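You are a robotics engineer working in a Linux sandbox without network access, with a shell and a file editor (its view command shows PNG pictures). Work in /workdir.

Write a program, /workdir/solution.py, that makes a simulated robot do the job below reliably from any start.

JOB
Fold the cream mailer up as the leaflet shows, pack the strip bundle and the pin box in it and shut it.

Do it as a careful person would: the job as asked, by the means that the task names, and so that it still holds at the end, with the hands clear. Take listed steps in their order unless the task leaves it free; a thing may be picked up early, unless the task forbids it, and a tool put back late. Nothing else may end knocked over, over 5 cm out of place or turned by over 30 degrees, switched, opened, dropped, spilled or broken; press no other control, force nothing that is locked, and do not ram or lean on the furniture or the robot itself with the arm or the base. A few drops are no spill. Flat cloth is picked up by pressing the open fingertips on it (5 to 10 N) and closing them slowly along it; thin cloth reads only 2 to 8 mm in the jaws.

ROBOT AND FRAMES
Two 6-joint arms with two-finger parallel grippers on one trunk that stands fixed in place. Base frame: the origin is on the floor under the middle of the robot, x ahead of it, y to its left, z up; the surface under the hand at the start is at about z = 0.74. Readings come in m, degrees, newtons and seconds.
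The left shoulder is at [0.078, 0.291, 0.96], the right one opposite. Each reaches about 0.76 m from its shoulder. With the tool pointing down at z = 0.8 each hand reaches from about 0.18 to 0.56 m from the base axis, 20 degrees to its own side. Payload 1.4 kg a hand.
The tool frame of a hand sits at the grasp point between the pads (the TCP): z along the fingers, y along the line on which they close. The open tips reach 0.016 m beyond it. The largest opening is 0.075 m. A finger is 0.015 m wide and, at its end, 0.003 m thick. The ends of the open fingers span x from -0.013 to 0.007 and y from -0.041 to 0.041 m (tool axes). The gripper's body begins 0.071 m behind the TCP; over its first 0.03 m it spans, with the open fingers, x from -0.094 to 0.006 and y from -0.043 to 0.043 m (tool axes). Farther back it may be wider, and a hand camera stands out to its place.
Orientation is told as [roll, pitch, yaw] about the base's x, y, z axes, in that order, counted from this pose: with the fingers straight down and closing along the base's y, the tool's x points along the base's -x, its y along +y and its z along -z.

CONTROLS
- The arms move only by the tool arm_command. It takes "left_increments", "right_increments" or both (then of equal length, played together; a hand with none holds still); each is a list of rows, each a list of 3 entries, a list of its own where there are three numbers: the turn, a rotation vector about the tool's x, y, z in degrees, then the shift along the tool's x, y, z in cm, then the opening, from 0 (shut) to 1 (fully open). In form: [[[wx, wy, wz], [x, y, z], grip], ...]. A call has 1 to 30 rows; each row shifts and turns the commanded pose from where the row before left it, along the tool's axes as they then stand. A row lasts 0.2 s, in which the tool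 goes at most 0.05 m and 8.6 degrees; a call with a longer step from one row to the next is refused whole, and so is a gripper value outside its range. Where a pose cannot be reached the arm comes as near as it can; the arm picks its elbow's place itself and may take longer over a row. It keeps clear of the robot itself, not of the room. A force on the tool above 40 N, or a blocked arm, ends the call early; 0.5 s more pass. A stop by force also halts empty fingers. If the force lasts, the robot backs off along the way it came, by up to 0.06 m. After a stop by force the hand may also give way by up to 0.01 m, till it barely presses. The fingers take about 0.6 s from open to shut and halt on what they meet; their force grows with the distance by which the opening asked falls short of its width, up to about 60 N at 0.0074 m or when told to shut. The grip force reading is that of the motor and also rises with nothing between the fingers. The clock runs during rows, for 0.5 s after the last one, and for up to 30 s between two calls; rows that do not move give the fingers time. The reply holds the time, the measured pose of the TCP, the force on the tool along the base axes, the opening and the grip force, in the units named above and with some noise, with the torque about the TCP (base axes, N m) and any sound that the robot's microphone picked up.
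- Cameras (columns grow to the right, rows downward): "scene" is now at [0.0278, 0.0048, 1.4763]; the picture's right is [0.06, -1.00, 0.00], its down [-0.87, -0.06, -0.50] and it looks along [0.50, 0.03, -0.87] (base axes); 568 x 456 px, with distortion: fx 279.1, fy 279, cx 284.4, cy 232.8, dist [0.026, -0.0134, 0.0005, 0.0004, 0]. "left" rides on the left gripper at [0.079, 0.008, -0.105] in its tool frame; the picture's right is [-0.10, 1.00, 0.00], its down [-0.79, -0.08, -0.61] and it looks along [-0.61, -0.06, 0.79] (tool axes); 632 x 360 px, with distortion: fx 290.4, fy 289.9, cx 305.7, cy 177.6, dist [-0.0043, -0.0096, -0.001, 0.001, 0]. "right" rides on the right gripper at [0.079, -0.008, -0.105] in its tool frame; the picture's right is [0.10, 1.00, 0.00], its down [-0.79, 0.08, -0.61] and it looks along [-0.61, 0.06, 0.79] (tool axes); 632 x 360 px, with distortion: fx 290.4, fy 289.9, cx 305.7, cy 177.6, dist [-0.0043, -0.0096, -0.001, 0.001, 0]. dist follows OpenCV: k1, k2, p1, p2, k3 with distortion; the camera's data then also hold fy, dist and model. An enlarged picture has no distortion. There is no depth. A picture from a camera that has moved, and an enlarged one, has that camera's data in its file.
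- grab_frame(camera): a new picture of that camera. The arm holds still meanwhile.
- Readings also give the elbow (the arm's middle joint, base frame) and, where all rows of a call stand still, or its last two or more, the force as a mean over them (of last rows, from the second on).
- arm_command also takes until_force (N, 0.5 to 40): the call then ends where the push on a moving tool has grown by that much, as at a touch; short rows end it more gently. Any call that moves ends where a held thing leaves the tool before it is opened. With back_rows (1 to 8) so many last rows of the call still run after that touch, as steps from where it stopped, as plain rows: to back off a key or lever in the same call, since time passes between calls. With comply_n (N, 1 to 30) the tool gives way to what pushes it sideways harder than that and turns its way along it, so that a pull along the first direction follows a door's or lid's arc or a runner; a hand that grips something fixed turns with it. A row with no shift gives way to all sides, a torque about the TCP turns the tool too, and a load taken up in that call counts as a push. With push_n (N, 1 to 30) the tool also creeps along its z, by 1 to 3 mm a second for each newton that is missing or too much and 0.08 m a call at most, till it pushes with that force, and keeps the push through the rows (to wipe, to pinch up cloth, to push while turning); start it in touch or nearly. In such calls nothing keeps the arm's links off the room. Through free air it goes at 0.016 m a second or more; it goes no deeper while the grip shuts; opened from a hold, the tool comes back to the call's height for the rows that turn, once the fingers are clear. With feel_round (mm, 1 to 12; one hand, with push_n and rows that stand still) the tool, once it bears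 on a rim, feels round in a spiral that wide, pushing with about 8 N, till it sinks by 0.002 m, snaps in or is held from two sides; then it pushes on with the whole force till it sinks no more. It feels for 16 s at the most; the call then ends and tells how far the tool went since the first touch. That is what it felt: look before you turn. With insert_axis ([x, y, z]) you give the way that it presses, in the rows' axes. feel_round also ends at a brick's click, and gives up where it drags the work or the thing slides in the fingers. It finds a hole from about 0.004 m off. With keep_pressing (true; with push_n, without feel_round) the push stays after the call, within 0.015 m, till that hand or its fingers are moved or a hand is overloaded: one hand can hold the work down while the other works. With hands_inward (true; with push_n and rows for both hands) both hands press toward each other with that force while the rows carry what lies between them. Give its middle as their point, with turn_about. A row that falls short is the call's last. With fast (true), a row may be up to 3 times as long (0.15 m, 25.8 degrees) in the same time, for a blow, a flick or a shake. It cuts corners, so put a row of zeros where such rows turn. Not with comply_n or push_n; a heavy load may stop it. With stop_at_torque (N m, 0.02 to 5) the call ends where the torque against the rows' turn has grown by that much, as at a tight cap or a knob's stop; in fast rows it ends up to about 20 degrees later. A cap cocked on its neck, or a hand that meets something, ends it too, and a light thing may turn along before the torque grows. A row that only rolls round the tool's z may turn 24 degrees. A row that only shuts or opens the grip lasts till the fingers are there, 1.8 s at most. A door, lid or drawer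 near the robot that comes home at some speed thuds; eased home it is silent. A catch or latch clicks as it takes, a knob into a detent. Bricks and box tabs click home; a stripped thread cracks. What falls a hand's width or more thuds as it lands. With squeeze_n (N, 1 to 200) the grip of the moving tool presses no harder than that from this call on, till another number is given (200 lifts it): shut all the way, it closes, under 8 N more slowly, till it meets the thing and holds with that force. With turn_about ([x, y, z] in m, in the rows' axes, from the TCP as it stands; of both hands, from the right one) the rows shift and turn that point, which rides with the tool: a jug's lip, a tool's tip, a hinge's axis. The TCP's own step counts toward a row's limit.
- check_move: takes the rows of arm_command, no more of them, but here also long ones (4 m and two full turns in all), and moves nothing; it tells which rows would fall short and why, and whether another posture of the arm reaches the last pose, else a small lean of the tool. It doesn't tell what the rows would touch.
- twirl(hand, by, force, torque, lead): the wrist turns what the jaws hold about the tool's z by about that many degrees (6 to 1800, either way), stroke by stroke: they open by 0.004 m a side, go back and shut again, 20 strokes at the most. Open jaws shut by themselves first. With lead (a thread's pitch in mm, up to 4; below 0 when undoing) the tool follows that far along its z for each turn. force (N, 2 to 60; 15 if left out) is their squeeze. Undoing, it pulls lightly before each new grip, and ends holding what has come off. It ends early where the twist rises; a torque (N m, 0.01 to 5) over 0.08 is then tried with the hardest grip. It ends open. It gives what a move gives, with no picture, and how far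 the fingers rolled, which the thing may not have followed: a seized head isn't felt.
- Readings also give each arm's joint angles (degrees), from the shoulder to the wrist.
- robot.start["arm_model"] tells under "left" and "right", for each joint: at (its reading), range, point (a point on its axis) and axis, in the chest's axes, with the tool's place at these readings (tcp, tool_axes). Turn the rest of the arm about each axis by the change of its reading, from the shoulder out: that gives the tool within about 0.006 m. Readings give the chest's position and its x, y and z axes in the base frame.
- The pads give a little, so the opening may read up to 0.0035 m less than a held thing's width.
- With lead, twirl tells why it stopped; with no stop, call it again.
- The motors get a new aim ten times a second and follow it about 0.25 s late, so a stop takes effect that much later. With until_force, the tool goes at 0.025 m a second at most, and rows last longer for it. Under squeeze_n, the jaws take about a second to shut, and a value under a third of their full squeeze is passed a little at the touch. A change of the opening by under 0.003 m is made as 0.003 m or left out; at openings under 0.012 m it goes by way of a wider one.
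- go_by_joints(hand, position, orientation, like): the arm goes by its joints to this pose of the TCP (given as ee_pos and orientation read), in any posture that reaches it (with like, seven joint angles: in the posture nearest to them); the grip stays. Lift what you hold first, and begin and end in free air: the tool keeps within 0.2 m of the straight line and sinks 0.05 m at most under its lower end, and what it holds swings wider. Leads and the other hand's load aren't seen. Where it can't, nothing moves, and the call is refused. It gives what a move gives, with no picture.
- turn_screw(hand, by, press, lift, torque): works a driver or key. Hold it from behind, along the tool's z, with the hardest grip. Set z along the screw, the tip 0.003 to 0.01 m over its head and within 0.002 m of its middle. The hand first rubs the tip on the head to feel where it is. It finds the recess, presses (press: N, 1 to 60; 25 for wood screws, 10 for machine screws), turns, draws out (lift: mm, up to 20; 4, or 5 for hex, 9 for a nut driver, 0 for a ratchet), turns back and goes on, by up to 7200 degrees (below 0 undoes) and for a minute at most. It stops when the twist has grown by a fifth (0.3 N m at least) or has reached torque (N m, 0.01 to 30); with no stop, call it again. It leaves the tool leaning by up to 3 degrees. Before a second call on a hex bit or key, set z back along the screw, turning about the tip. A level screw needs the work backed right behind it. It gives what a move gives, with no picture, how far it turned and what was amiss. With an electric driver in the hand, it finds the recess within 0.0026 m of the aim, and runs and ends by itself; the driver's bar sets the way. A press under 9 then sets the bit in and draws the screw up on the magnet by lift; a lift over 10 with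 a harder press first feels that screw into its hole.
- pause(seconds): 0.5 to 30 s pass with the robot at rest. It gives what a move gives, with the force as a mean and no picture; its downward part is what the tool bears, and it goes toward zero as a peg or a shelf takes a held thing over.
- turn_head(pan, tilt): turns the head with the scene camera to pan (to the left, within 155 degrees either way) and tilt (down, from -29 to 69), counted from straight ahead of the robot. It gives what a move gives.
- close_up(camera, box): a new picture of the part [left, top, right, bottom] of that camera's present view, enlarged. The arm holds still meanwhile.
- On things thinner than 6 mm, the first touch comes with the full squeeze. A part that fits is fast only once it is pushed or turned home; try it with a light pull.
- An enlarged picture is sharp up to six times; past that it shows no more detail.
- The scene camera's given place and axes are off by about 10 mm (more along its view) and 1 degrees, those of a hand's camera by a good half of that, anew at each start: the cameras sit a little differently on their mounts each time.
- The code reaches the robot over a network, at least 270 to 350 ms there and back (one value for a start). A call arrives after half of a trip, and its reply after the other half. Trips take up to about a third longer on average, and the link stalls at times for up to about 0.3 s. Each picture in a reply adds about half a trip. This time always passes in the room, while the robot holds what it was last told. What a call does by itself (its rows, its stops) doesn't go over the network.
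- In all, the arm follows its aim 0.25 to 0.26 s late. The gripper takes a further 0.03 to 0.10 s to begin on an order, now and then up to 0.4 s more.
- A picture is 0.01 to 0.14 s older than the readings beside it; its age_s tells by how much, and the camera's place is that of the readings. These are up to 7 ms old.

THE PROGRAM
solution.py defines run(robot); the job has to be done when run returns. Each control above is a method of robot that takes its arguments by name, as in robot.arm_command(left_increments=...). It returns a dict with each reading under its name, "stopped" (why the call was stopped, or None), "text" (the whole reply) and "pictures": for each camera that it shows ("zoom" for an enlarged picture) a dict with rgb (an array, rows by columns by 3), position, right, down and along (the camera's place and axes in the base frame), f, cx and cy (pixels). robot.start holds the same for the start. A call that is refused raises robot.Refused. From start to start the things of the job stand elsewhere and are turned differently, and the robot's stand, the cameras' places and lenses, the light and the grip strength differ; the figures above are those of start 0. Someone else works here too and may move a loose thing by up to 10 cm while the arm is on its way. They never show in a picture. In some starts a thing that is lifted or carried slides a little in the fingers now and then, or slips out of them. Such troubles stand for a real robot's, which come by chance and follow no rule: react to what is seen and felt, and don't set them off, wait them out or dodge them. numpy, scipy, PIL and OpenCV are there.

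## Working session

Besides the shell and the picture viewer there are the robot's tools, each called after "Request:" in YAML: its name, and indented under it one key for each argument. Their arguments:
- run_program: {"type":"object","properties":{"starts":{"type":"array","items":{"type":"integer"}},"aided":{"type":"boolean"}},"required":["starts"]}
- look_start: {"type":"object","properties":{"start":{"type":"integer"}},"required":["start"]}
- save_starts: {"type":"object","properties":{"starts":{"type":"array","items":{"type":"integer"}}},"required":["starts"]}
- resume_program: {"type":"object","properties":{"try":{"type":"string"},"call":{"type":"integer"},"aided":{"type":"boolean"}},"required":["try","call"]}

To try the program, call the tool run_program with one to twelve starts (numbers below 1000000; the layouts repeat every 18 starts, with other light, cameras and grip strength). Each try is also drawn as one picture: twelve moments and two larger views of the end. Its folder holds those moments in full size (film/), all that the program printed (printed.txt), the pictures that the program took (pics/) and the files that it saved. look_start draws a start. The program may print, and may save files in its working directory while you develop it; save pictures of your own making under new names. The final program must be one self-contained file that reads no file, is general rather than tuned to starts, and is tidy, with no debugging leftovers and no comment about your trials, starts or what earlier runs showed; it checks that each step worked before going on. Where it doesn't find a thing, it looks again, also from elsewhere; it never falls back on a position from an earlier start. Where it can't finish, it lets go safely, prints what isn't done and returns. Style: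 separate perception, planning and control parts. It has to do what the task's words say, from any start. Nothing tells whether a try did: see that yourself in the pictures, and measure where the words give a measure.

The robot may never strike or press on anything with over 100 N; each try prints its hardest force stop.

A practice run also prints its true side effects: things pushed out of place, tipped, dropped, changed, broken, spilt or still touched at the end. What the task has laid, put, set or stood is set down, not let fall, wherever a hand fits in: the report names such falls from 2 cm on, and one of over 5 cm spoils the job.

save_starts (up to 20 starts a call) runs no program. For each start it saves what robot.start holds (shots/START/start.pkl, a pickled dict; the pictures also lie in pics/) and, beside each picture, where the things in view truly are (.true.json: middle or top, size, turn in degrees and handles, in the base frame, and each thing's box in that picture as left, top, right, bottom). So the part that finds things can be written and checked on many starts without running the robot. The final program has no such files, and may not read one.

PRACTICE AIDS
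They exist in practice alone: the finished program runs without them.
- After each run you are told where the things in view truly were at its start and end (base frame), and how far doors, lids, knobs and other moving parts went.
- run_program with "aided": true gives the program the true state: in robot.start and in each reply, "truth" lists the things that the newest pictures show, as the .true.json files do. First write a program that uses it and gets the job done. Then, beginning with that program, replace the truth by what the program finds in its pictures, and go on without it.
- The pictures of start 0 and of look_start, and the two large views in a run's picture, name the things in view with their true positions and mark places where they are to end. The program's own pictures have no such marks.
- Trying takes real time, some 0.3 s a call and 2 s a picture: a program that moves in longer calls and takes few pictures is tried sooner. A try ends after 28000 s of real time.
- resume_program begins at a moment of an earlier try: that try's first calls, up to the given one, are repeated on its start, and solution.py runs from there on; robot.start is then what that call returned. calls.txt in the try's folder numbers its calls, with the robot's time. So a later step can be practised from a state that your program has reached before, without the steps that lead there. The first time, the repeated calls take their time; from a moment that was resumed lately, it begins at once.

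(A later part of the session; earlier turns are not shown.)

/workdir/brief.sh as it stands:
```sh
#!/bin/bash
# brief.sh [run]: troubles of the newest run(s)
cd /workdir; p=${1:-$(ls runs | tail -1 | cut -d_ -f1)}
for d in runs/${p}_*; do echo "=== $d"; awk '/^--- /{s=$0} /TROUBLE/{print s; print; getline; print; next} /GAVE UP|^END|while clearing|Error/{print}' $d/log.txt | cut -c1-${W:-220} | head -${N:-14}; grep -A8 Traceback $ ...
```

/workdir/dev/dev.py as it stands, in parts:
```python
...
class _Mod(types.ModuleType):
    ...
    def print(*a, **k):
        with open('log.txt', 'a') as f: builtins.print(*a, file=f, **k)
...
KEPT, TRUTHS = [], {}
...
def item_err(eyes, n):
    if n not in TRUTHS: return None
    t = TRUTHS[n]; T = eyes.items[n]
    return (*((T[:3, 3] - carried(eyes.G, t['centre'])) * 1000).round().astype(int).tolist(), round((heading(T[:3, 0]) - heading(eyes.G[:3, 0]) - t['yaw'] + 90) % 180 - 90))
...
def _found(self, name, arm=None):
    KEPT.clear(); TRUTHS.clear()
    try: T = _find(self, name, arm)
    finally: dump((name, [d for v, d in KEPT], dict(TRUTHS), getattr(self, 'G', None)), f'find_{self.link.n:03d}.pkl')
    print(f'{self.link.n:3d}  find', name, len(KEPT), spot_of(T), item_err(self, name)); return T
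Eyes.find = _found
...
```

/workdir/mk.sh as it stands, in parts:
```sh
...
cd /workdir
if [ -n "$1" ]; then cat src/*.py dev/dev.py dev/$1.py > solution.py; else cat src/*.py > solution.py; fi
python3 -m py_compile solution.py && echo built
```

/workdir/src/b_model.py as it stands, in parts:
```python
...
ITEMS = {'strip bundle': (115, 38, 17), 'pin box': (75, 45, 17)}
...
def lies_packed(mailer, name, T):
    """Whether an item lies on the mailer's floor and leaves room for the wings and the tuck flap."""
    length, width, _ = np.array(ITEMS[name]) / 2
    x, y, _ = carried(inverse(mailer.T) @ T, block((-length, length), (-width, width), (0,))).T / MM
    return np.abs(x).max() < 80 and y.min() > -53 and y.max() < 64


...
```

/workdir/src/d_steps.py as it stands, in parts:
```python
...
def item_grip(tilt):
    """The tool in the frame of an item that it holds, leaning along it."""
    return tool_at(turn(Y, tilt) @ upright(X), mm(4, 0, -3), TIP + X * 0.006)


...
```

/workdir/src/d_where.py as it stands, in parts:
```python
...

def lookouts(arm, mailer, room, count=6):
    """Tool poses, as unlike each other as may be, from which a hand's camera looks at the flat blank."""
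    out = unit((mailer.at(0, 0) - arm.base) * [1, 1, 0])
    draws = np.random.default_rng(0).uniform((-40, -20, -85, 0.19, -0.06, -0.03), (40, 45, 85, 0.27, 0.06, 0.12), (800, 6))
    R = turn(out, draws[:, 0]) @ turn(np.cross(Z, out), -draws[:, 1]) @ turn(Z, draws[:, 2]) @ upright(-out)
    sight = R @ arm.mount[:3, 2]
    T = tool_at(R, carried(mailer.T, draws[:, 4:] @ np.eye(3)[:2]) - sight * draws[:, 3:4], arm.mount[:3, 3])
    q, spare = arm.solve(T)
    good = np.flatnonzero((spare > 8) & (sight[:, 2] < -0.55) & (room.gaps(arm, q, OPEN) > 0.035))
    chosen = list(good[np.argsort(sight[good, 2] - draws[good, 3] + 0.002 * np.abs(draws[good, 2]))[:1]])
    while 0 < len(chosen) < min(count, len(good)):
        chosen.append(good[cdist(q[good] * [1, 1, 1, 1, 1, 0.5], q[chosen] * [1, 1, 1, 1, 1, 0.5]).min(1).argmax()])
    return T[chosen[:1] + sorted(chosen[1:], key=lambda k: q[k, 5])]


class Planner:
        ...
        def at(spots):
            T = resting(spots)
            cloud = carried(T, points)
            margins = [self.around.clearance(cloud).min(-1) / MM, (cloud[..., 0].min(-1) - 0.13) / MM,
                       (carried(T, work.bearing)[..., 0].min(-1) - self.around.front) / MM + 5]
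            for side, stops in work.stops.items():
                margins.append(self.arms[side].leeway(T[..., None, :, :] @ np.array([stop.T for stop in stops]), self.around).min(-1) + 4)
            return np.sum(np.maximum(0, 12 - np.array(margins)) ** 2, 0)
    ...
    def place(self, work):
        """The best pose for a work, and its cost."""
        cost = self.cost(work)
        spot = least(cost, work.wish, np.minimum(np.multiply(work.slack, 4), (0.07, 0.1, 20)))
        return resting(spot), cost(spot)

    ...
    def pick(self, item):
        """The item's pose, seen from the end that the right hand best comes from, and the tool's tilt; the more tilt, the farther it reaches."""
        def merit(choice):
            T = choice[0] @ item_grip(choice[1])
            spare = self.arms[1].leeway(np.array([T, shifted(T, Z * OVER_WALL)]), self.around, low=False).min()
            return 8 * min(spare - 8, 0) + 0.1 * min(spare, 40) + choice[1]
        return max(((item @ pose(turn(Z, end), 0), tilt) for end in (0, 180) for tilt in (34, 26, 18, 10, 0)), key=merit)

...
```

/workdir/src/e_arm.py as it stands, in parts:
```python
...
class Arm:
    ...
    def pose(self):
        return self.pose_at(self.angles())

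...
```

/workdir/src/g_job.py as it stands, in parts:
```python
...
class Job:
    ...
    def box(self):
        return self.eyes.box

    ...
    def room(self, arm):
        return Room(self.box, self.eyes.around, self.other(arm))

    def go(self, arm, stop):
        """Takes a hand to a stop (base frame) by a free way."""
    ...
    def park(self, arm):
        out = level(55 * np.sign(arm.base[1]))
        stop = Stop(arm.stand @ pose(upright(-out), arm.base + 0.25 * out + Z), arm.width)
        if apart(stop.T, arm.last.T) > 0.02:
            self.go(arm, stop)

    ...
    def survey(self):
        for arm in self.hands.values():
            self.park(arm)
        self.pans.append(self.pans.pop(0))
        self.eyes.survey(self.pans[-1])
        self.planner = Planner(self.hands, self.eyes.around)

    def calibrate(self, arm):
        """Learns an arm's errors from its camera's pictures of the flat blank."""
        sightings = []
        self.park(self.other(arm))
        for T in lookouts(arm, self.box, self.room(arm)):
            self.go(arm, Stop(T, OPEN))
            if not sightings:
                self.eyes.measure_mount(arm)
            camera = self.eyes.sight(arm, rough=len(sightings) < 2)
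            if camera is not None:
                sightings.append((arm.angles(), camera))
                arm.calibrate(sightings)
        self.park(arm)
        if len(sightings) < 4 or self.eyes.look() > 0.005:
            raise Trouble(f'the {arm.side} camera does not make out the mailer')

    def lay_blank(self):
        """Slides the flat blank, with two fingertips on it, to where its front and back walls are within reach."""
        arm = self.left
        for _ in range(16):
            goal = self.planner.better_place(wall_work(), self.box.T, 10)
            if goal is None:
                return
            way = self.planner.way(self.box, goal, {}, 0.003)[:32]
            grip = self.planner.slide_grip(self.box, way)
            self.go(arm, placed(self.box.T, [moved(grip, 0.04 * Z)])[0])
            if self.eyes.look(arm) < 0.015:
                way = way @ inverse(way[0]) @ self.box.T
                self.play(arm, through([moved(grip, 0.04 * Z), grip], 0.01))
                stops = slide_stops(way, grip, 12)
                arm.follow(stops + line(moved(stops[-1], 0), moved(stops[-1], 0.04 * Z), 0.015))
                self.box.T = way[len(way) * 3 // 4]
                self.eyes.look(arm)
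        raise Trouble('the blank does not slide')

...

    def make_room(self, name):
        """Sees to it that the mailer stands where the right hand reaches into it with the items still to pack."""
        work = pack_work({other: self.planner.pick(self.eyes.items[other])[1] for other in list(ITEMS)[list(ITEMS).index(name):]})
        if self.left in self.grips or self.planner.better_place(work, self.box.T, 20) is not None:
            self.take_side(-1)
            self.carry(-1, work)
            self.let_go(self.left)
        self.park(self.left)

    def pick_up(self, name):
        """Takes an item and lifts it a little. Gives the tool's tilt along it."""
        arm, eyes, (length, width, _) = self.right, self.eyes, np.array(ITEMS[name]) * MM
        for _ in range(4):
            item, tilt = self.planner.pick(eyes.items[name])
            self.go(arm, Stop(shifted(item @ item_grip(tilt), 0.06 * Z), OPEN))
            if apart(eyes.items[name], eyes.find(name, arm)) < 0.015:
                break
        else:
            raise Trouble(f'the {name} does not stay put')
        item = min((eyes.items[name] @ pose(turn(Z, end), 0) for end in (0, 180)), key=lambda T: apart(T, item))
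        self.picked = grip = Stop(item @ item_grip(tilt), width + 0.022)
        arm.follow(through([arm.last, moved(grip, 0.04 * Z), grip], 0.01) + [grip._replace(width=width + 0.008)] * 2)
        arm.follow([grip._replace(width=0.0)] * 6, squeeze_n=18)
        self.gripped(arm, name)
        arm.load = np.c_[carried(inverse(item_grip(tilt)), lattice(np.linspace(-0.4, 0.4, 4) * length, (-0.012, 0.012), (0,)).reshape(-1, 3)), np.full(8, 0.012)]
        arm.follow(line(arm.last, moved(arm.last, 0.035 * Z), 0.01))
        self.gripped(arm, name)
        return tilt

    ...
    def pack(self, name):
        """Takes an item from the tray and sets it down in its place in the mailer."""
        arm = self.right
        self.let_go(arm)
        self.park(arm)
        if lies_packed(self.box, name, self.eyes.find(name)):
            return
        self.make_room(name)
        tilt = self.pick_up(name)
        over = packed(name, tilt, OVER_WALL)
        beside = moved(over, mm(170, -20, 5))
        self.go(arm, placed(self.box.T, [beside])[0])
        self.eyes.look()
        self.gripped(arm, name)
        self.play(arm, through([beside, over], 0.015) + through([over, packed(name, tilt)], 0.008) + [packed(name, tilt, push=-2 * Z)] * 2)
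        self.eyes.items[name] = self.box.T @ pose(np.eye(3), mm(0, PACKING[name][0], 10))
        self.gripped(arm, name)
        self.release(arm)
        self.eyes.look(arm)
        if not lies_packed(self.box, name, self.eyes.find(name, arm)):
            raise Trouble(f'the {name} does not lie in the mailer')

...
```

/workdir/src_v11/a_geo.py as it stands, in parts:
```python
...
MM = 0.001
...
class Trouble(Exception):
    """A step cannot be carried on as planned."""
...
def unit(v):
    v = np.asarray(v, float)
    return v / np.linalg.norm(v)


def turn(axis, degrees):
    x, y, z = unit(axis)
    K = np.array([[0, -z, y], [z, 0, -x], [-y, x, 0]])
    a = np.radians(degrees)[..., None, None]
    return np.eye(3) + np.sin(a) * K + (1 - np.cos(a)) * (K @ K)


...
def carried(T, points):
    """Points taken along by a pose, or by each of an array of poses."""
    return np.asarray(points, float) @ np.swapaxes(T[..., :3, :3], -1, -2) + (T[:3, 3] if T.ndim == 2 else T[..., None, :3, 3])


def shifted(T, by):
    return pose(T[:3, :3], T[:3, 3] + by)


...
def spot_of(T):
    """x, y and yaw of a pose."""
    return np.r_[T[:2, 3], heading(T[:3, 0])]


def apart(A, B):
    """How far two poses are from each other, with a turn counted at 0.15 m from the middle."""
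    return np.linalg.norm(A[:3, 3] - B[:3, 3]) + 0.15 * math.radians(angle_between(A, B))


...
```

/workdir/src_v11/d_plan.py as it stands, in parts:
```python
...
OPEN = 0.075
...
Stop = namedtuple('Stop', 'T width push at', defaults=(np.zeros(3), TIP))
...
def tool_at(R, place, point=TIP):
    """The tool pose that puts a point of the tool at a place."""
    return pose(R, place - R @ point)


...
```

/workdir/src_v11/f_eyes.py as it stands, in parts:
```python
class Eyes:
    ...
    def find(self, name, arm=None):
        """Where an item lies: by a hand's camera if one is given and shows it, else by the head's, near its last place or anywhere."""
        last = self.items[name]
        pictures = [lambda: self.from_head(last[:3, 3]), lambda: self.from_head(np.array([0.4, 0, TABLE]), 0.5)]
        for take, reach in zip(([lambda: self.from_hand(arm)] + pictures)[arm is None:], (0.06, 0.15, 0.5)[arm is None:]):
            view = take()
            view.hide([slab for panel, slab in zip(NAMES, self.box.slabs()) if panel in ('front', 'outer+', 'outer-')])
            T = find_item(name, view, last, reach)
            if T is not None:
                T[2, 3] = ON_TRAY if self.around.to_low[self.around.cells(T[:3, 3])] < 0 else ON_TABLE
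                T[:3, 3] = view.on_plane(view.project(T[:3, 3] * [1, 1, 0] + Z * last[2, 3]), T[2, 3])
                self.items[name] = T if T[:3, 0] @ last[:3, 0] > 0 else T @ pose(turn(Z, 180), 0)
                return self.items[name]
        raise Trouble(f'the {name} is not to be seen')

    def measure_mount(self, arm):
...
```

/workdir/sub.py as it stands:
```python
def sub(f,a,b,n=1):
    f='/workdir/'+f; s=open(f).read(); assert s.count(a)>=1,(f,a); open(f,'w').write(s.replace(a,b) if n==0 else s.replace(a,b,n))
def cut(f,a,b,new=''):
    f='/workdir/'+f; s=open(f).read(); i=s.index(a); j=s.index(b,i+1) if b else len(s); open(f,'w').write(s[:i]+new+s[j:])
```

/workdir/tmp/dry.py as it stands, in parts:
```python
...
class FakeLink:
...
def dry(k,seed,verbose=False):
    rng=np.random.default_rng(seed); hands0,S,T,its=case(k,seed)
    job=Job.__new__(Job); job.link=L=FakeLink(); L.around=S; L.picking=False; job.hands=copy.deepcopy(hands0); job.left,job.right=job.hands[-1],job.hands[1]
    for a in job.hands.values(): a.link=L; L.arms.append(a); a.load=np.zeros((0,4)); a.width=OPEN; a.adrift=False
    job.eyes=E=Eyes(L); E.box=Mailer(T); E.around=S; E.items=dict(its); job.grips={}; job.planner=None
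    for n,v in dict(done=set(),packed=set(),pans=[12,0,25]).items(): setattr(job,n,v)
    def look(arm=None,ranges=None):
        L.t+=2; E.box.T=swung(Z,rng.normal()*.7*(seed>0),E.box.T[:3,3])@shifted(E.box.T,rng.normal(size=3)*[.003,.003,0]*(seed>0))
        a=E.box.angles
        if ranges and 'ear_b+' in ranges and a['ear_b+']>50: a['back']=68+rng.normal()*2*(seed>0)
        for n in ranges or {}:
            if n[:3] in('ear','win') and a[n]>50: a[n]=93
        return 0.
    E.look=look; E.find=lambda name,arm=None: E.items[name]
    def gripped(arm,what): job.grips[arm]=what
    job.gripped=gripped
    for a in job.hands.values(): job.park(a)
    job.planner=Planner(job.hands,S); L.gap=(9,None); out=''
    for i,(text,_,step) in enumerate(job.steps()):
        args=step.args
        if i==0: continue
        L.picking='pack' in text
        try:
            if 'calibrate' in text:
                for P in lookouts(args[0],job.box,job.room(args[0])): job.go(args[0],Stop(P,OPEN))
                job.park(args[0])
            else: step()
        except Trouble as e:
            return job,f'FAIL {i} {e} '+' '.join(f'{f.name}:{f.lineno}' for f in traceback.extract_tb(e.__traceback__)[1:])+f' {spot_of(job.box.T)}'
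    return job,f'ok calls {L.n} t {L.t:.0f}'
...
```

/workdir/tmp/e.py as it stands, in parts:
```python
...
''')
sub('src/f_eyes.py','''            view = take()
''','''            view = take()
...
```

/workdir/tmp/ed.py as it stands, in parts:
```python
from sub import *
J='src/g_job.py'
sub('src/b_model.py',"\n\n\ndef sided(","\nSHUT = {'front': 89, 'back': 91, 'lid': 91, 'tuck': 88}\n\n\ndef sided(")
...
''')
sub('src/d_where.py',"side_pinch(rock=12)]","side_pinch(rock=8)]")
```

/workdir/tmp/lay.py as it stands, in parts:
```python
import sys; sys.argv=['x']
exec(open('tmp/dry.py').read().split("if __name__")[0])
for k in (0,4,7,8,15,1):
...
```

```bash
cd /workdir; python3 - <<'E'
from sub import *
cut('src/d_where.py',"def lookouts(","    R = turn(out",'''def lookouts(arm, thing, room, count, scatter=0.0):
    """Tool poses, as unlike each other as may be, from which a hand's camera looks at a thing, or at points scattered round it."""
    out = unit((thing - arm.base) * [1, 1, 0])
    draws = np.random.default_rng(0).uniform((-40, -20, -85, 0.19, -scatter, -scatter), (40, 45, 85, 0.27, scatter, scatter), (800, 6))
''')
sub('src/d_where.py',"T = tool_at(R, carried(mailer.T, draws[:, 4:] @ np.eye(3)[:2]) - sight","T = tool_at(R, thing + draws[:, 4:] @ np.eye(3)[:2] - sight")
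sub('src/g_job.py',"lookouts(arm, self.box, self.room(arm))","lookouts(arm, self.box.at(0, 45), self.room(arm), 6, 0.065)")
sub('tmp/dry.py',"lookouts(args[0],job.box,job.room(args[0]))","lookouts(args[0],job.box.at(0,45),job.room(args[0]),6,.065)")
sub('src/g_job.py',"""        self.eyes.look(arm)
        if not lies_packed(self.box, name, self.eyes.find(name, arm)):
""","""        self.park(arm)
        self.eyes.look()
        if not lies_packed(self.box, name, self.locate(name)):
""")
sub('src/g_job.py',"if lies_packed(self.box, name, self.eyes.find(name)):","if lies_packed(self.box, name, self.locate(name)):")
sub('src/g_job.py',"    def make_room(self",'''    def locate(self, name):
        """Where an item lies: by the head's camera or, failing that, by the right hand's from over its last place."""
        found = self.eyes.find(name)
        if found is None:
            for T in lookouts(self.right, self.eyes.items[name][:3, 3], self.room(self.right), 2):
                if found is None:
                    self.go(self.right, Stop(T, OPEN))
                    found = self.eyes.find(name, self.right)
            self.park(self.right)
        if found is None:
            raise Trouble(f'the {name} is not to be seen')
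        return found

    def make_room(self''')
sub('src/f_eyes.py',"""                return self.items[name]
        raise Trouble(f'the {name} is not to be seen')
""","""                return self.items[name]
""")
sub('src/f_eyes.py','''near its last place or anywhere."""''','''near its last place or anywhere. None if none does."""''')
sub('src/g_job.py',"""            item, tilt = self.planner.pick(eyes.items[name])
            self.go(arm, Stop(shifted(item @ item_grip(tilt), 0.06 * Z), OPEN))
            if apart(eyes.items[name], eyes.find(name, arm)) < 0.015:
                break
        else:
            raise Trouble(f'the {name} does not stay put')
        item = min((eyes.items[name] @ pose(turn(Z, end), 0) for end in (0, 180)), key=lambda T: apart(T, item))
""","""            item, tilt = self.planner.pick(self.eyes.items[name])
            self.go(arm, Stop(shifted(item @ item_grip(tilt), 0.06 * Z), OPEN))
            found = self.eyes.find(name, arm)
            if found is None:
                raise Trouble(f'the {name} is no longer to be seen')
            seen = min((found @ pose(turn(Z, end), 0) for end in (0, 180)), key=lambda T: apart(T, item))
            if apart(seen, item) < 0.018:
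                break
        else:
            raise Trouble(f'the {name} does not stay put')
""")
sub('src/g_job.py',"grip = Stop(item @ item_grip(tilt), width + 0.022)","grip = Stop(seen @ item_grip(tilt), width + 0.022)")
sub('src/g_job.py',"arm, eyes, (length, width, _) = self.right, self.eyes, np.array(ITEMS[name]) * MM","arm, (length, width, _) = self.right, np.array(ITEMS[name]) * MM")
sub('src/f_eyes.py',"""                self.items[name] = T if T[:3, 0] @ last[:3, 0] > 0 else T @ pose(turn(Z, 180), 0)
                return self.items[name]
""","""                self.items[name] = T
                return T
""")
sub('dev/dev.py',"print(f'{self.link.n:3d}  find', name, len(KEPT), spot_of(T), item_err(self, name))","print(f'{self.link.n:3d}  find', name, len(KEPT), T is not None and (spot_of(T), item_err(self, name)))")
E
(python3 tmp/dry.py 'range(0,18,2)' '[0]' > tmp/d0.txt &  python3 tmp/dry.py 'range(1,18,2)' '[0]' > tmp/d1.txt; wait); cat tmp/d0.txt tmp/d1.txt | cut -c1-190 | grep -E 'FAIL|gap -1|spare -'; ./mk.sh s1
```

```text
4 0 ok calls 162 t 708 | gap -10 lay_blank/[ 0.34 -0.03  0.77  0.01]22 | spare 6 roll_side/shovel
6 0 ok calls 162 t 698 | gap -10 lay_blank/stand | spare 7 shut_lid
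5 0 ok calls 146 t 616 | gap -2 fold_back/play/[0.35 0.06 0.78 0.02]42 | spare -4 roll_side/shovel
15 0 ok calls 165 t 727 | gap -11 lay_blank/[ 0.3  -0.07  0.77  0.01]22 | spare 7 shut_lid
17 0 ok calls 152 t 638 | gap -14 steady/press/[0.39 0.08 0.77 0.01]17 | spare -4 roll_side/shovel
built
```

Request:
run_program:
  starts: [18,34,23,20]
  aided: true

```text
start 18: the program ran to its end; ended at 374 s after 162 calls; force stops 0; side effects: kit box front is still touched; kit box left back ear is still touched; picture: runs/079_start18/film.png
truly, at the start (base frame, m): cream mailer middle [0.307, 0.161, 0.741], turned -86.0 degrees; strip bundle middle [0.25, -0.2, 0.756], turned 88.0 degrees; cream mailer inside top [0.311, 0.161, 0.743], turned -86.0 degrees; pin box middle [0.34, -0.203, 0.756], turned 81.0 degrees; cream mailer back wall middle [0.393, 0.167, 0.741], turned to -0.0 degrees (shut 90.0, open 0.0); black order tray middle [0.295, -0.204, 0.745], turned 85.0 degrees; cream mailer left back ear middle [0.384, 0.281, 0.741], turned to 0.0 degrees (shut 90.0, open 0.0); cream mailer left outer wall middle [0.299, 0.284, 0.741], turned to -0.0 degrees (shut 90.0, open 0.0); cream mailer right inner wall middle [0.319, -0.027, 0.741], turned to 0.0 degrees (shut 90.0, open 0.0); cream mailer left wall top middle [0.297, 0.317, 0.741], turned to 0.0 degrees (shut 90.0, open 0.0); cream mailer front wall middle [0.221, 0.156, 0.741], turned to 0.0 degrees (shut 90.0, open 0.0); cream mailer right wall top middle [0.317, 0.006, 0.741], turned to 0.0 degrees (shut 90.0, open 0.0); cream mailer left front ear middle [0.215, 0.27, 0.741], turned to -0.0 degrees (shut 90.0, open 0.0); cream mailer lid middle [0.477, 0.172, 0.741],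 turned to -0.0 degrees (shut 90.0, open 0.0); cream mailer left lid wing middle [0.471, 0.276, 0.741], turned to 0.0 degrees (shut 90.0, open 0.0); cream mailer left inner wall middle [0.295, 0.349, 0.741], turned to 0.0 degrees (shut 90.0, open 0.0)
truly, at the end (base frame, m): cream mailer middle [0.258, 0.549, 0.866], turned 55.0 degrees; strip bundle middle [0.25, -0.2, 0.756], turned 88.0 degrees; cream mailer inside top [0.257, 0.548, 0.862], turned 55.0 degrees; pin box middle [0.34, -0.203, 0.756], turned 81.0 degrees; cream mailer left front ear middle [0.193, 0.488, 0.977], turned to 0.0 degrees (shut 90.0, open 0.0); cream mailer front wall middle [0.257, 0.578, 0.946], turned to -13.1 degrees (shut 90.0, open 0.0); cream mailer left outer wall middle [0.196, 0.45, 0.902], turned to -12.7 degrees (shut 90.0, open 0.0); cream mailer left wall top middle [0.184, 0.421, 0.913], turned to -0.9 degrees (shut 90.0, open 0.0); cream mailer left inner wall middle [0.174, 0.393, 0.924], turned to -1.0 degrees (shut 90.0, open 0.0); cream mailer left back ear middle [0.176, 0.451, 0.839], turned to -0.3 degrees (shut 90.0, open 0.0); cream mailer right front ear middle [0.32, 0.668, 0.913], turned to 0.0 degrees (shut 90.0, open 0.0); cream mailer back wall middle [0.238, 0.542, 0.806], turned to 90.7 degrees (shut 90.0, open 0.0); cream mailer left lid wing middle [0.11, 0.503, 0.813], turned to -0.2 degrees (shut 90.0, open 0.0); cream mailer lid middle [0.168, 0.584, 0.785], turned to 0.8 degrees (shut 90.0, open 0.0); cream mailer right outer wall middle [0.326, 0.646, 0.832], turned to 0.5 degrees (shut 90.0, open 0.0); cream mailer right wall top middle [0.344, 0.672, 0.823], turned to 1.1 degrees (shut 90.0, open 0.0)
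truly, parts that move: cream mailer back wall turns from 90 (shut) to 0 (open) degrees: -0 at the start, -0.1 to 139.8 on the way, 90.7 at the end; cream mailer left back ear turns from 90 (shut) to 0 (open) degrees: 0 at the start, -7.7 to 7.3 on the way, -0.3 at the end; cream mailer left outer wall turns from 90 (shut) to 0 (open) degrees: -0 at the start, -20.4 to 0.9 on the way, -12.7 at the end; cream mailer right inner wall turns from 90 (shut) to 0 (open) degrees: 0 at the start, 0 to 0.3 on the way, 0 at the end; cream mailer left wall top turns from 90 (shut) to 0 (open) degrees: 0 at the start, -3 to 0.6 on the way, -0.9 at the end; cream mailer front wall turns from 90 (shut) to 0 (open) degrees: 0 at the start, -13.1 to 101.1 on the way, -13.1 at the end; cream mailer right wall top turns from 90 (shut) to 0 (open) degrees: 0 at the start, -0.2 to 1.1 on the way, 1.1 at the end; cream mailer left front ear turns from 90 (shut) to 0 (open) degrees: -0 at the start, -0 to -0 on the way, 0 at the end

start 34: the program ran to its end; ended at 763 s after 318 calls; force stops 0; side effects: none; picture: runs/079_start34/film.png
truly, at the start (base frame, m): cream mailer middle [0.365, 0.235, 0.741], turned -33.0 degrees; strip bundle middle [0.405, -0.117, 0.756], turned -153.0 degrees; cream mailer inside top [0.367, 0.239, 0.743], turned -33.0 degrees; pin box middle [0.364, -0.036, 0.756], turned -160.0 degrees; cream mailer left outer wall middle [0.262, 0.303, 0.741], turned to -0.0 degrees (shut 90.0, open 0.0); cream mailer back wall middle [0.412, 0.307, 0.741], turned to -0.0 degrees (shut 90.0, open 0.0); cream mailer left back ear middle [0.316, 0.369, 0.741], turned to 0.0 degrees (shut 90.0, open 0.0); cream mailer left wall top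 middle [0.235, 0.321, 0.741], turned to 0.0 degrees (shut 90.0, open 0.0); cream mailer front wall middle [0.318, 0.164, 0.741], turned to 0.0 degrees (shut 90.0, open 0.0); cream mailer left front ear middle [0.222, 0.228, 0.741], turned to -0.0 degrees (shut 90.0, open 0.0); cream mailer left inner wall middle [0.208, 0.339, 0.741], turned to 0.0 degrees (shut 90.0, open 0.0); cream mailer lid middle [0.459, 0.378, 0.741], turned to -0.0 degrees (shut 90.0, open 0.0); cream mailer left lid wing middle [0.373, 0.435, 0.741], turned to 0.0 degrees (shut 90.0, open 0.0); cream mailer right outer wall middle [0.468, 0.168, 0.741], turned to -0.0 degrees (shut 90.0, open 0.0); cream mailer right back ear middle [0.507, 0.243, 0.741], turned to 0.0 degrees (shut 90.0, open 0.0); cream mailer right front ear middle [0.414, 0.102, 0.741], turned to -0.0 degrees (shut 90.0, open 0.0)
truly, at the end (base frame, m): cream mailer middle [0.39, 0.209, 0.741], turned -80.0 degrees; strip bundle middle [0.405, -0.117, 0.756], turned -153.0 degrees; cream mailer inside top [0.394, 0.21, 0.743], turned -80.0 degrees; pin box middle [0.364, -0.036, 0.756], turned -160.0 degrees; cream mailer left inner wall middle [0.357, 0.394, 0.742], turned to 0.5 degrees (shut 90.0, open 0.0); cream mailer left front ear middle [0.299, 0.31, 0.765], turned to 0.2 degrees (shut 90.0, open 0.0); cream mailer left lid wing middle [0.443, 0.323, 0.855], turned to -0.2 degrees (shut 90.0, open 0.0); cream mailer left wall top middle [0.363, 0.363, 0.742], turned to 0.5 degrees (shut 90.0, open 0.0); cream mailer left outer wall middle [0.369, 0.33, 0.742], turned to 0.1 degrees (shut 90.0, open 0.0); cream mailer left back ear middle [0.432, 0.333, 0.769], turned to -5.4 degrees (shut 90.0, open 0.0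); cream mailer tuck flap middle [0.469, 0.223, 0.935], turned to 0.3 degrees (shut 90.0, open 0.0); cream mailer front wall middle [0.318, 0.197, 0.766], turned to 57.0 degrees (shut 90.0, open 0.0); cream mailer lid middle [0.461, 0.221, 0.854], turned to 2.7 degrees (shut 90.0, open 0.0); cream mailer back wall middle [0.45, 0.219, 0.771], turned to 80.9 degrees (shut 90.0, open 0.0)
truly, parts that move: cream mailer left outer wall turns from 90 (shut) to 0 (open) degrees: -0 at the start, -0.1 to 2.6 on the way, 0.1 at the end; cream mailer back wall turns from 90 (shut) to 0 (open) degrees: -0 at the start, -0.1 to 144 on the way, 80.9 at the end; cream mailer left back ear turns from 90 (shut) to 0 (open) degrees: 0 at the start, -17.5 to 6.9 on the way, -5.4 at the end; cream mailer left wall top turns from 90 (shut) to 0 (open) degrees: 0 at the start, 0 to 3.5 on the way, 0.5 at the end; cream mailer front wall turns from 90 (shut) to 0 (open) degrees: 0 at the start, 0 to 101.4 on the way, 57 at the end; cream mailer left front ear turns from 90 (shut) to 0 (open) degrees: -0 at the start, -0 to 0.2 on the way, 0.2 at the end; cream mailer left inner wall turns from 90 (shut) to 0 (open) degrees: 0 at the start, -0.1 to 1.7 on the way, 0.5 at the end; cream mailer lid turns from 90 (shut) to 0 (open) degrees: -0 at the start, -1.3 to 16.6 on the way, 2.7 at the end

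start 23: the program ran to its end; ended at 448 s after 176 calls; force stops 0; side effects: none; picture: runs/079_start23/film.png
truly, at the start (base frame, m): cream mailer middle [0.453, 0.243, 0.741], turned -5.0 degrees; strip bundle middle [0.362, -0.114, 0.756], turned 153.0 degrees; cream mailer inside top [0.454, 0.247, 0.743], turned -5.0 degrees; pin box middle [0.403, -0.034, 0.756], turned 146.0 degrees; cream mailer left outer wall middle [0.331, 0.253, 0.741], turned to -0.0 degrees (shut 90.0, open 0.0); cream mailer left front ear middle [0.332, 0.168, 0.741], turned to -0.0 degrees (shut 90.0, open 0.0); cream mailer left wall top middle [0.298, 0.256, 0.741], turned to 0.0 degrees (shut 90.0, open 0.0); cream mailer left inner wall middle [0.266, 0.259, 0.741], turned to 0.0 degrees (shut 90.0, open 0.0); cream mailer left back ear middle [0.346, 0.337, 0.741], turned to 0.0 degrees (shut 90.0, open 0.0); cream mailer front wall middle [0.446, 0.158, 0.741], turned to 0.0 degrees (shut 90.0, open 0.0); cream mailer back wall middle [0.46, 0.329, 0.741], turned to -0.0 degrees (shut 90.0, open 0.0); cream mailer left lid wing middle [0.364, 0.423, 0.741], turned to 0.0 degrees (shut 90.0, open 0.0); cream mailer lid middle [0.467, 0.413, 0.741], turned to -0.0 degrees (shut 90.0, open 0.0); cream mailer right front ear middle [0.561, 0.15, 0.741], turned to -0.0 degrees (shut 90.0, open 0.0); cream mailer right outer wall middle [0.576, 0.234, 0.741], turned to -0.0 degrees (shut 90.0, open 0.0); cream mailer right back ear middle [0.575, 0.319, 0.741], turned to 0.0 degrees (shut 90.0, open 0.0)
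truly, at the end (base frame, m): cream mailer middle [0.329, 0.172, 0.796], turned -89.0 degrees; strip bundle middle [0.362, -0.114, 0.756], turned 153.0 degrees; cream mailer inside top [0.332, 0.172, 0.793], turned -89.0 degrees; pin box middle [0.403, -0.034, 0.756], turned 146.0 degrees; cream mailer left inner wall middle [0.329, 0.36, 0.798], turned to 0.6 degrees (shut 90.0, open 0.0); cream mailer left front ear middle [0.328, 0.286, 0.872], turned to 0.2 degrees (shut 90.0, open 0.0); cream mailer left wall top middle [0.328, 0.328, 0.797], turned to 0.8 degrees (shut 90.0, open 0.0); cream mailer left outer wall middle [0.328, 0.295, 0.797], turned to 0.8 degrees (shut 90.0, open 0.0); cream mailer front wall middle [0.33, 0.171, 0.872], turned to 57.4 degrees (shut 90.0, open 0.0); cream mailer left lid wing middle [0.46, 0.277, 0.745], turned to -0.2 degrees (shut 90.0, open 0.0)
truly, parts that move: cream mailer left outer wall turns from 90 (shut) to 0 (open) degrees: -0 at the start, -0 to 2.6 on the way, 0.8 at the end; cream mailer left front ear turns from 90 (shut) to 0 (open) degrees: -0 at the start, -0.1 to 0.2 on the way, 0.2 at the end; cream mailer left wall top turns from 90 (shut) to 0 (open) degrees: 0 at the start, 0 to 3.5 on the way, 0.8 at the end; cream mailer left inner wall turns from 90 (shut) to 0 (open) degrees: 0 at the start, 0 to 1.4 on the way, 0.6 at the end; cream mailer left back ear turns from 90 (shut) to 0 (open) degrees: 0 at the start, -19 to 10.8 on the way, -1.7 at the end; cream mailer front wall turns from 90 (shut) to 0 (open) degrees: 0 at the start, 0 to 101.4 on the way, 57.4 at the end; cream mailer back wall turns from 90 (shut) to 0 (open) degrees: -0 at the start, -0.1 to 144.7 on the way, 76.3 at the end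; cream mailer left lid wing turns from 90 (shut) to 0 (open) degrees: 0 at the start, -0.2 to 0.1 on the way, -0.2 at the end

start 20: the program ran to its end; ended at 517 s after 218 calls; force stops 0; side effects: none; picture: runs/079_start20/film.png
truly, at the start (base frame, m): cream mailer middle [0.408, 0.201, 0.741], turned 61.0 degrees; strip bundle middle [0.37, -0.143, 0.756], turned 113.0 degrees; cream mailer inside top [0.404, 0.203, 0.743], turned 61.0 degrees; pin box middle [0.453, -0.108, 0.756], turned 106.0 degrees; cream mailer back wall middle [0.333, 0.244, 0.741], turned to -0.0 degrees (shut 90.0, open 0.0); cream mailer right back ear middle [0.39, 0.343, 0.741], turned to 0.0 degrees (shut 90.0, open 0.0); cream mailer lid middle [0.259, 0.285, 0.741], turned to -0.0 degrees (shut 90.0, open 0.0); cream mailer right lid wing middle [0.309, 0.376, 0.741], turned to 0.0 degrees (shut 90.0, open 0.0); cream mailer right outer wall middle [0.468, 0.309, 0.741], turned to -0.0 degrees (shut 90.0, open 0.0); cream mailer left back ear middle [0.278, 0.143, 0.741], turned to 0.0 degrees (shut 90.0, open 0.0); cream mailer right wall top middle [0.484, 0.337, 0.741], turned to 0.0 degrees (shut 90.0, open 0.0); cream mailer left lid wing middle [0.208, 0.195, 0.741], turned to 0.0 degrees (shut 90.0, open 0.0); cream mailer front wall middle [0.482, 0.159, 0.741], turned to 0.0 degrees (shut 90.0, open 0.0); cream mailer left outer wall middle [0.347, 0.094, 0.741], turned to -0.0 degrees (shut 90.0, open 0.0); cream mailer tuck flap middle [0.189, 0.325, 0.741], turned to -0.0 degrees (shut 90.0, open 0.0); cream mailer right inner wall middle [0.5, 0.365, 0.741], turned to 0.0 degrees (shut 90.0, open 0.0)
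truly, at the end (base frame, m): cream mailer middle [0.339, 0.171, 0.796], turned -92.0 degrees; strip bundle middle [0.37, -0.143, 0.756], turned 113.0 degrees; cream mailer inside top [0.342, 0.171, 0.792], turned -92.0 degrees; pin box middle [0.453, -0.108, 0.756], turned 106.0 degrees; cream mailer left inner wall middle [0.35, 0.359, 0.798], turned to 0.7 degrees (shut 90.0, open 0.0); cream mailer left front ear middle [0.345, 0.285, 0.872], turned to 0.4 degrees (shut 90.0, open 0.0); cream mailer left wall top middle [0.347, 0.326, 0.797], turned to 1.0 degrees (shut 90.0, open 0.0); cream mailer left outer wall middle [0.345, 0.294, 0.797], turned to 0.8 degrees (shut 90.0, open 0.0); cream mailer front wall middle [0.34, 0.17, 0.873], turned to 55.8 degrees (shut 90.0, open 0.0); cream mailer left back ear middle [0.39, 0.284, 0.742], turned to -1.4 degrees (shut 90.0, open 0.0); cream mailer left lid wing middle [0.476, 0.269, 0.745], turned to 0.0 degrees (shut 90.0, open 0.0)
truly, parts that move: cream mailer back wall turns from 90 (shut) to 0 (open) degrees: -0 at the start, -0 to 144.2 on the way, 76.2 at the end; cream mailer right back ear turns from 90 (shut) to 0 (open) degrees: 0 at the start, -6 to 155.8 on the way, 88.8 at the end; cream mailer lid turns from 90 (shut) to 0 (open) degrees: -0 at the start, -1.8 to 16.8 on the way, 3.2 at the end; cream mailer right lid wing turns from 90 (shut) to 0 (open) degrees: 0 at the start, 0 to 1.5 on the way, 1.4 at the end; cream mailer right outer wall turns from 90 (shut) to 0 (open) degrees: -0 at the start, -0 to 90.4 on the way, 87.8 at the end; cream mailer left back ear turns from 90 (shut) to 0 (open) degrees: 0 at the start, -17.9 to 9.7 on the way, -1.4 at the end; cream mailer right wall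 top turns from 90 (shut) to 0 (open) degrees: 0 at the start, 0 to 88.9 on the way, 52.2 at the end; cream mailer left lid wing turns from 90 (shut) to 0 (open) degrees: 0 at the start, 0 to 0.1 on the way, 0 at the end
```

```bash
cd /workdir; N=12 W=200 ./brief.sh
```

```text
=== runs/079_start18
--- 6 fold the right ears in  t=301
TROUBLE the left hand does not hold the front wall ['attempt:1975', 'fold_ears:1741', 'steady:1716', 'take_front:1583', 'take:1577', 'gripped:1569']
     front=55 back=81 lid=1 tuck=1 outer+=1 ear_b-=-1 | [0.365, 0.315, 0.742] -2.0 t0 [0.0452, 0.0751]
--- 6 fold the right ears in  t=301
TROUBLE the arm was stopped: out of reach ['attempt:1975', 'fold_ears:1741', 'steady:1716', 'take_front:1583', 'take:1576', 'play:1545', 'follow:1371', 'drive:1267']
     front=55 back=81 lid=1 tuck=1 outer+=1 ear_b-=-1 | [0.365, 0.315, 0.742] -2.0 t0 [0.0442, 0.0751]
--- 6 fold the right ears in  t=301
TROUBLE the mailer is not to be made out ['attempt:1974', 'look:1453']
     front=-13 back=91 lid=1 top+=1 outer-=-13 top-=-1 inner-=-1 | [0.259, 0.549, 0.865] 55.0 t106 [0.0024, 0.0751]
--- 6 fold the right ears in  t=301
TROUBLE the mailer is not to be made out ['attempt:1974', 'look:1453']
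     front=-13 back=91 lid=1 top+=1 outer-=-13 top-=-1 inner-=-1 | [0.259, 0.549, 0.865] 55.0 t106 [0.0024, 0.0751]
=== runs/079_start20
--- 7 roll the right wall  t=379
TROUBLE the tabs do not click ['attempt:1975', 'roll_side:1793', 'seat_side:1817']
     front=82 back=82 lid=3 tuck=1 ear_f+=90 ear_b+=90 outer+=90 top+=64 inner+=107 wing+=1 | [0.392, 0.208, 0.742] -77.0 t0 [0.03, 0.018]
--- 7 roll the right wall  t=379
TROUBLE the mailer is not to be made out ['attempt:1974', 'look:1453']
     front=56 ear_b-=-1 outer-=1 top-=1 | [0.339, 0.171, 0.796] -92.0 t72 [0.03, 0.038]
--- 7 roll the right wall  t=379
TROUBLE the mailer is not to be made out ['attempt:1974', 'look:1453']
     front=56 ear_b-=-1 outer-=1 top-=1 | [0.339, 0.171, 0.796] -92.0 t72 [0.03, 0.038]
--- 7 roll the right wall  t=379
TROUBLE the mailer is not to be made out ['attempt:1974', 'look:1453']
     front=56 ear_b-=-1 outer-=1 top-=1 | [0.339, 0.171, 0.796] -92.0 t72 [0.03, 0.038]
=== runs/079_start23
--- 7 roll the right wall  t=309
TROUBLE the tabs do not click ['attempt:1975', 'roll_side:1793', 'seat_side:1817']
     front=82 back=82 lid=3 tuck=1 ear_f+=89 ear_b+=89 outer+=90 top+=62 inner+=109 wing+=1 | [0.383, 0.211, 0.742] -80.0 t0 [0.03, 0.0163]
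--- 7 roll the right wall  t=309
TROUBLE the mailer is not to be made out ['attempt:1974', 'look:1453']
     front=57 ear_b-=-2 outer-=1 top-=1 | [0.329, 0.172, 0.796] -89.0 t72 [0.03, 0.0365]
--- 7 roll the right wall  t=309
TROUBLE the mailer is not to be made out ['attempt:1974', 'look:1453']
     front=57 ear_b-=-2 outer-=1 top-=1 | [0.329, 0.172, 0.796] -89.0 t72 [0.03, 0.0365]
--- 7 roll the right wall  t=309
TROUBLE the mailer is not to be made out ['attempt:1974', 'look:1453']
     front=57 ear_b-=-2 outer-=1 top-=1 | [0.329, 0.172, 0.796] -89.0 t72 [0.03, 0.0365]
=== runs/079_start34
--- 7 roll the right wall  t=401
TROUBLE the tabs do not click ['attempt:1975', 'roll_side:1793', 'seat_side:1817']
     front=81 back=82 lid=3 ear_f+=89 ear_b+=89 outer+=90 top+=61 inner+=108 wing+=1 | [0.384, 0.202, 0.742] -76.0 t0 [0.03, 0.0181]
--- 7 roll the right wall  t=401
TROUBLE the side wall does not roll over ['attempt:1975', 'roll_side:1792']
     front=90 back=91 lid=3 ear_f+=115 ear_b+=117 outer+=91 top+=-4 inner+=124 wing+=-2 | [0.373, 0.203, 0.741] -77.0 t0 [0.0022, 0.0374]
--- 7 roll the right wall  t=401
TROUBLE the side wall does not roll over ['attempt:1975', 'roll_side:1792']
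     front=89 back=90 lid=3 ear_f+=111 ear_b+=114 outer+=91 top+=-7 inner+=127 wing+=1 | [0.372, 0.207, 0.741] -77.0 t0 [0.0022, 0.0359]
--- 7 roll the right wall  t=401
TROUBLE the side wall does not roll over ['attempt:1975', 'roll_side:1792']
     front=89 back=91 lid=3 ear_f+=113 ear_b+=117 outer+=91 top+=-6 inner+=125 wing+=-1 | [0.372, 0.207, 0.741] -77.0 t0 [0.0022, 0.0392]
```

```bash
cd /workdir; cat > seg.sh <<'E'
#!/bin/bash
# seg.sh run from to [width]: log lines by call number
cd /workdir; awk -v a=$2 -v b=$3 '{n=($1=="#")?$2:$1; if(n+0>0) c=n+0} c>=a&&c<=b' runs/$1*/log.txt | grep -v '^== ' | sed -E 's/\] \[[-0-9. ]+\] F/] F/; s/ +/ /g; s/ (wing[+-]|lid|tuck|top-|outer-|inner-|ear_b-)=-?[0-7]\b//g' | cut -c1-${4:-190}
E
chmod +x seg.sh; grep -n -E '^--- [5-7]|TROUBLE' runs/079_start18/log.txt | cut -c1-40 | head -4; awk '/^--- 5/{p=1} p' runs/079_start18/log.txt | grep -v raise_wa | sed -E 's/\] \[[-0-9. ]+\] F/] F/; s/ +/ /g' | cut -c1-200 | sed -n '5,32p'; echo; awk '/^--- 7/{p=1} p' runs/079_start23/log.txt | sed -E 's/\] \[[-0-9. ]+\] F/] F/; s/ +/ /g; s/ (wing[+-]|lid|tuck|top-|outer-|inner-|ear_b-)=-?[0-7]\b//g' | cut -c1-180 | sed -n '6,20p'
```

```text
42:--- 5 raise the back wall  t=212
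64:--- 6 fold the right ears in  t=301
69:TROUBLE the left hand does not hold t
75:TROUBLE the arm was stopped: out of r
115 look l 314/338 183/301 moved 5 err [ 0.2 -2.1 -0.4] back=26(25) | 
116 l fold_bac miss [-4. -0.2 -1.6] F [ 4.2 2.2 -1. ] w 0.0547 g 0.0 back=25 ear_b-=2 | [0.383, 0.16, 0.741] -29.0 t0
117 l fold_bac miss [-3.3 0.1 0.8] F [ 2.5 1.3 -0.5] w 0.002 g 59.9 front=56 back=40 lid=4 tuck=1 ear_b-=2 | [0.381, 0.157, 0.745] -29.0 t3
 place [0.382, 0.323, 0.337] 138 strain 126
119 look - 286/329 moved 5 err [-0.1 -1.5 0.6] | front=50(56) back=45(39)
 # 121 left hand out of reach, approached as far as the arm can: row 3 (row 3: the arm would meet the robot's body; short by 0.008 m and 1.0 degrees)
121 l fold_bac miss [ 0.9 11.9 20.6] F [-1.2 2. 6.4] w 0.0024 g 59.7 front=55 back=139 lid=9 tuck=1 ear_b-=-6 | [0.382, 0.302, 0.741] 1.0 t0
123 l fold_bac miss [ 8. 35.6 8.8] F [ 0.8 -1.3 -2.8] w 0.0551 g 0.0 front=55 back=81 lid=1 tuck=1 ear_b+=-1 ear_b-=-1 | [0.365, 0.315, 0.742] -2.0 t0
125 look l 287/372 293/384 moved 16 err [0.1 3.4 0.9] back=82(81) | ear_b+=-9(-1) ear_b-=-10(-1)
== checkpoint 5: call 126 301.0_0.2569_0.4045_0.9528_0.1949_-0.4955_1.0021.pkl
--- 6 fold the right ears in t=301
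130 look l 200/236 152/184 moved 5 err [ 0.2 -1.2 0.9] front=56(55) | ear_b-=-9(-1)
 # 131 left hand out of reach, approached as far as the arm can: row 4 (row 4: the arm would meet the robot's body; short by 0.005 m and 0.0 degrees)
131 l take miss [-17.4 -20.6 23.1] F [ 0. -0.3 1.5] w 0.0452 g 0.1 front=55 back=81 lid=1 tuck=1 outer+=1 ear_b-=-1 | [0.365, 0.315, 0.742] -2.0 t0
fold the right ears in: the left hand does not hold the front wall
TROUBLE the left hand does not hold the front wall ['attempt:1975', 'fold_ears:1741', 'steady:1716', 'take_front:1583', 'take:1577', 'gripped:1569']
 front=55 back=81 lid=1 tuck=1 outer+=1 ear_b-=-1 | [0.365, 0.315, 0.742] -2.0 t0 [0.0452, 0.0751]
137 look - 382/410 moved 3 err [0.3 1.6 1.1] front=56(55) back=80(81) ear_b+=-2(-1) ear_f+=1(nan) | 
140 look l 211/239 173/189 moved 3 err [ 0.6 1.3 -0.2] front=56(55) | 
 # 141 left hand out of reach, approached as far as the arm can: row 5 (row 5: the arm would meet the robot's body; short by 0.009 m and 0.0 degrees)
fold the right ears in: the arm was stopped: out of reach
TROUBLE the arm was stopped: out of reach ['attempt:1975', 'fold_ears:1741', 'steady:1716', 'take_front:1583', 'take:1576', 'play:1545', 'follow:1371', 'drive:1267']
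 front=55 back=81 lid=1 tuck=1 outer+=1 ear_b-=-1 | [0.365, 0.315, 0.742] -2.0 t0 [0.0442, 0.0751]
fold the right ears in: the mailer is not to be made out
TROUBLE the mailer is not to be made out ['attempt:1974', 'look:1453']
 front=-13 back=91 lid=1 top+=1 outer-=-13 top-=-1 inner-=-1 | [0.259, 0.549, 0.865] 55.0 t106 [0.0024, 0.0751]
fold the right ears in: the mailer is not to be made out
TROUBLE the mailer is not to be made out ['attempt:1974', 'look:1453']

 place [0.36, 0.22, -80.495] 9 strain 0
139 look r 257/355 116/228 moved 14 err [-0.6 -4.5 1.2] outer+=51(44) top+=-0(6) inner+=2(6) | 
141 r roll_sid miss [-3.3 0.8 0.9] F [-6.1 -7.5 3.6] w 0.0205 g 9.9 front=88 back=84 ear_f+=91 ear_b+=90 outer+=89 top+=87 inner+=78 | [0.378, 0.212, 0.743] -80.0 t1
142 r <lambda> miss [-4.5 -0.6 0.1] F [ 3.4 6.6 12. ] w 0.0084 g 51.6 front=87 back=84 ear_f+=90 ear_b+=90 outer+=90 top+=70 inner+=110 | [0.378, 0.212, 0.743] -80.0 t1
145 r <lambda> miss [-4.8 1.6 -1.1] F [-0.5 -3.2 13.2] w 0.0141 g 16.3 front=83 back=84 ear_f+=90 ear_b+=90 outer+=90 top+=76 inner+=104 | [0.378, 0.212, 0.741] -80.0 t0
146 r <lambda> miss [1.3 3. 1.2] F [ 4.7 7.4 -0.6] w 0.0182 g 1.0 front=82 back=83 ear_f+=89 ear_b+=90 outer+=89 top+=65 inner+=104 | [0.383, 0.211, 0.741] -80.0 t0
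147 r <lambda> miss [-3.1 0.7 -3.9] F [-1.6 -2. 8.3] w 0.0084 g 51.8 front=82 back=83 ear_f+=90 ear_b+=90 outer+=90 top+=67 inner+=113 | [0.382, 0.214, 0.742] -81.0 t1
148 r <lambda> miss [-1.1 15.6 -3.3] F [ 2.7 1. 11.8] w 0.0133 g 21.1 front=82 back=83 ear_f+=90 ear_b+=90 outer+=90 top+=71 inner+=109 | [0.384, 0.227, 0.742] -81.0 t0
149 r <lambda> miss [-0.9 1.5 -1.9] F [ 2.9 6.4 -0.6] w 0.0182 g 0.8 front=81 back=82 ear_f+=89 ear_b+=89 outer+=89 top+=64 inner+=105 | [0.382, 0.211, 0.741] -80.0 t0
150 r <lambda> miss [-3.7 -1.3 -6.2] F [0.4 1.4 8.5] w 0.0084 g 52.2 front=82 back=82 ear_f+=90 ear_b+=90 outer+=90 top+=65 inner+=114 | [0.381, 0.214, 0.742] -80.0 t0
151 r <lambda> miss [-5.1 2.5 -7.6] F [ 3.8 2. 12.1] w 0.0167 g 12.4 front=82 back=82 ear_f+=90 ear_b+=90 outer+=90 top+=67 inner+=113 | [0.381, 0.214, 0.741] -80.0 t0
152 r <lambda> miss [-1.4 0.7 -3.3] F [ 2.6 5.2 -0.4] w 0.0163 g 0.8 front=82 back=82 ear_f+=90 ear_b+=90 outer+=90 top+=62 inner+=109 | [0.383, 0.211, 0.741] -80.0 t0
roll the right wall: the tabs do not click
TROUBLE the tabs do not click ['attempt:1975', 'roll_side:1793', 'seat_side:1817']
 front=82 back=82 ear_f+=89 ear_b+=89 outer+=90 top+=62 inner+=109 | [0.383, 0.211, 0.742] -80.0 t0 [0.03, 0.0163]
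```

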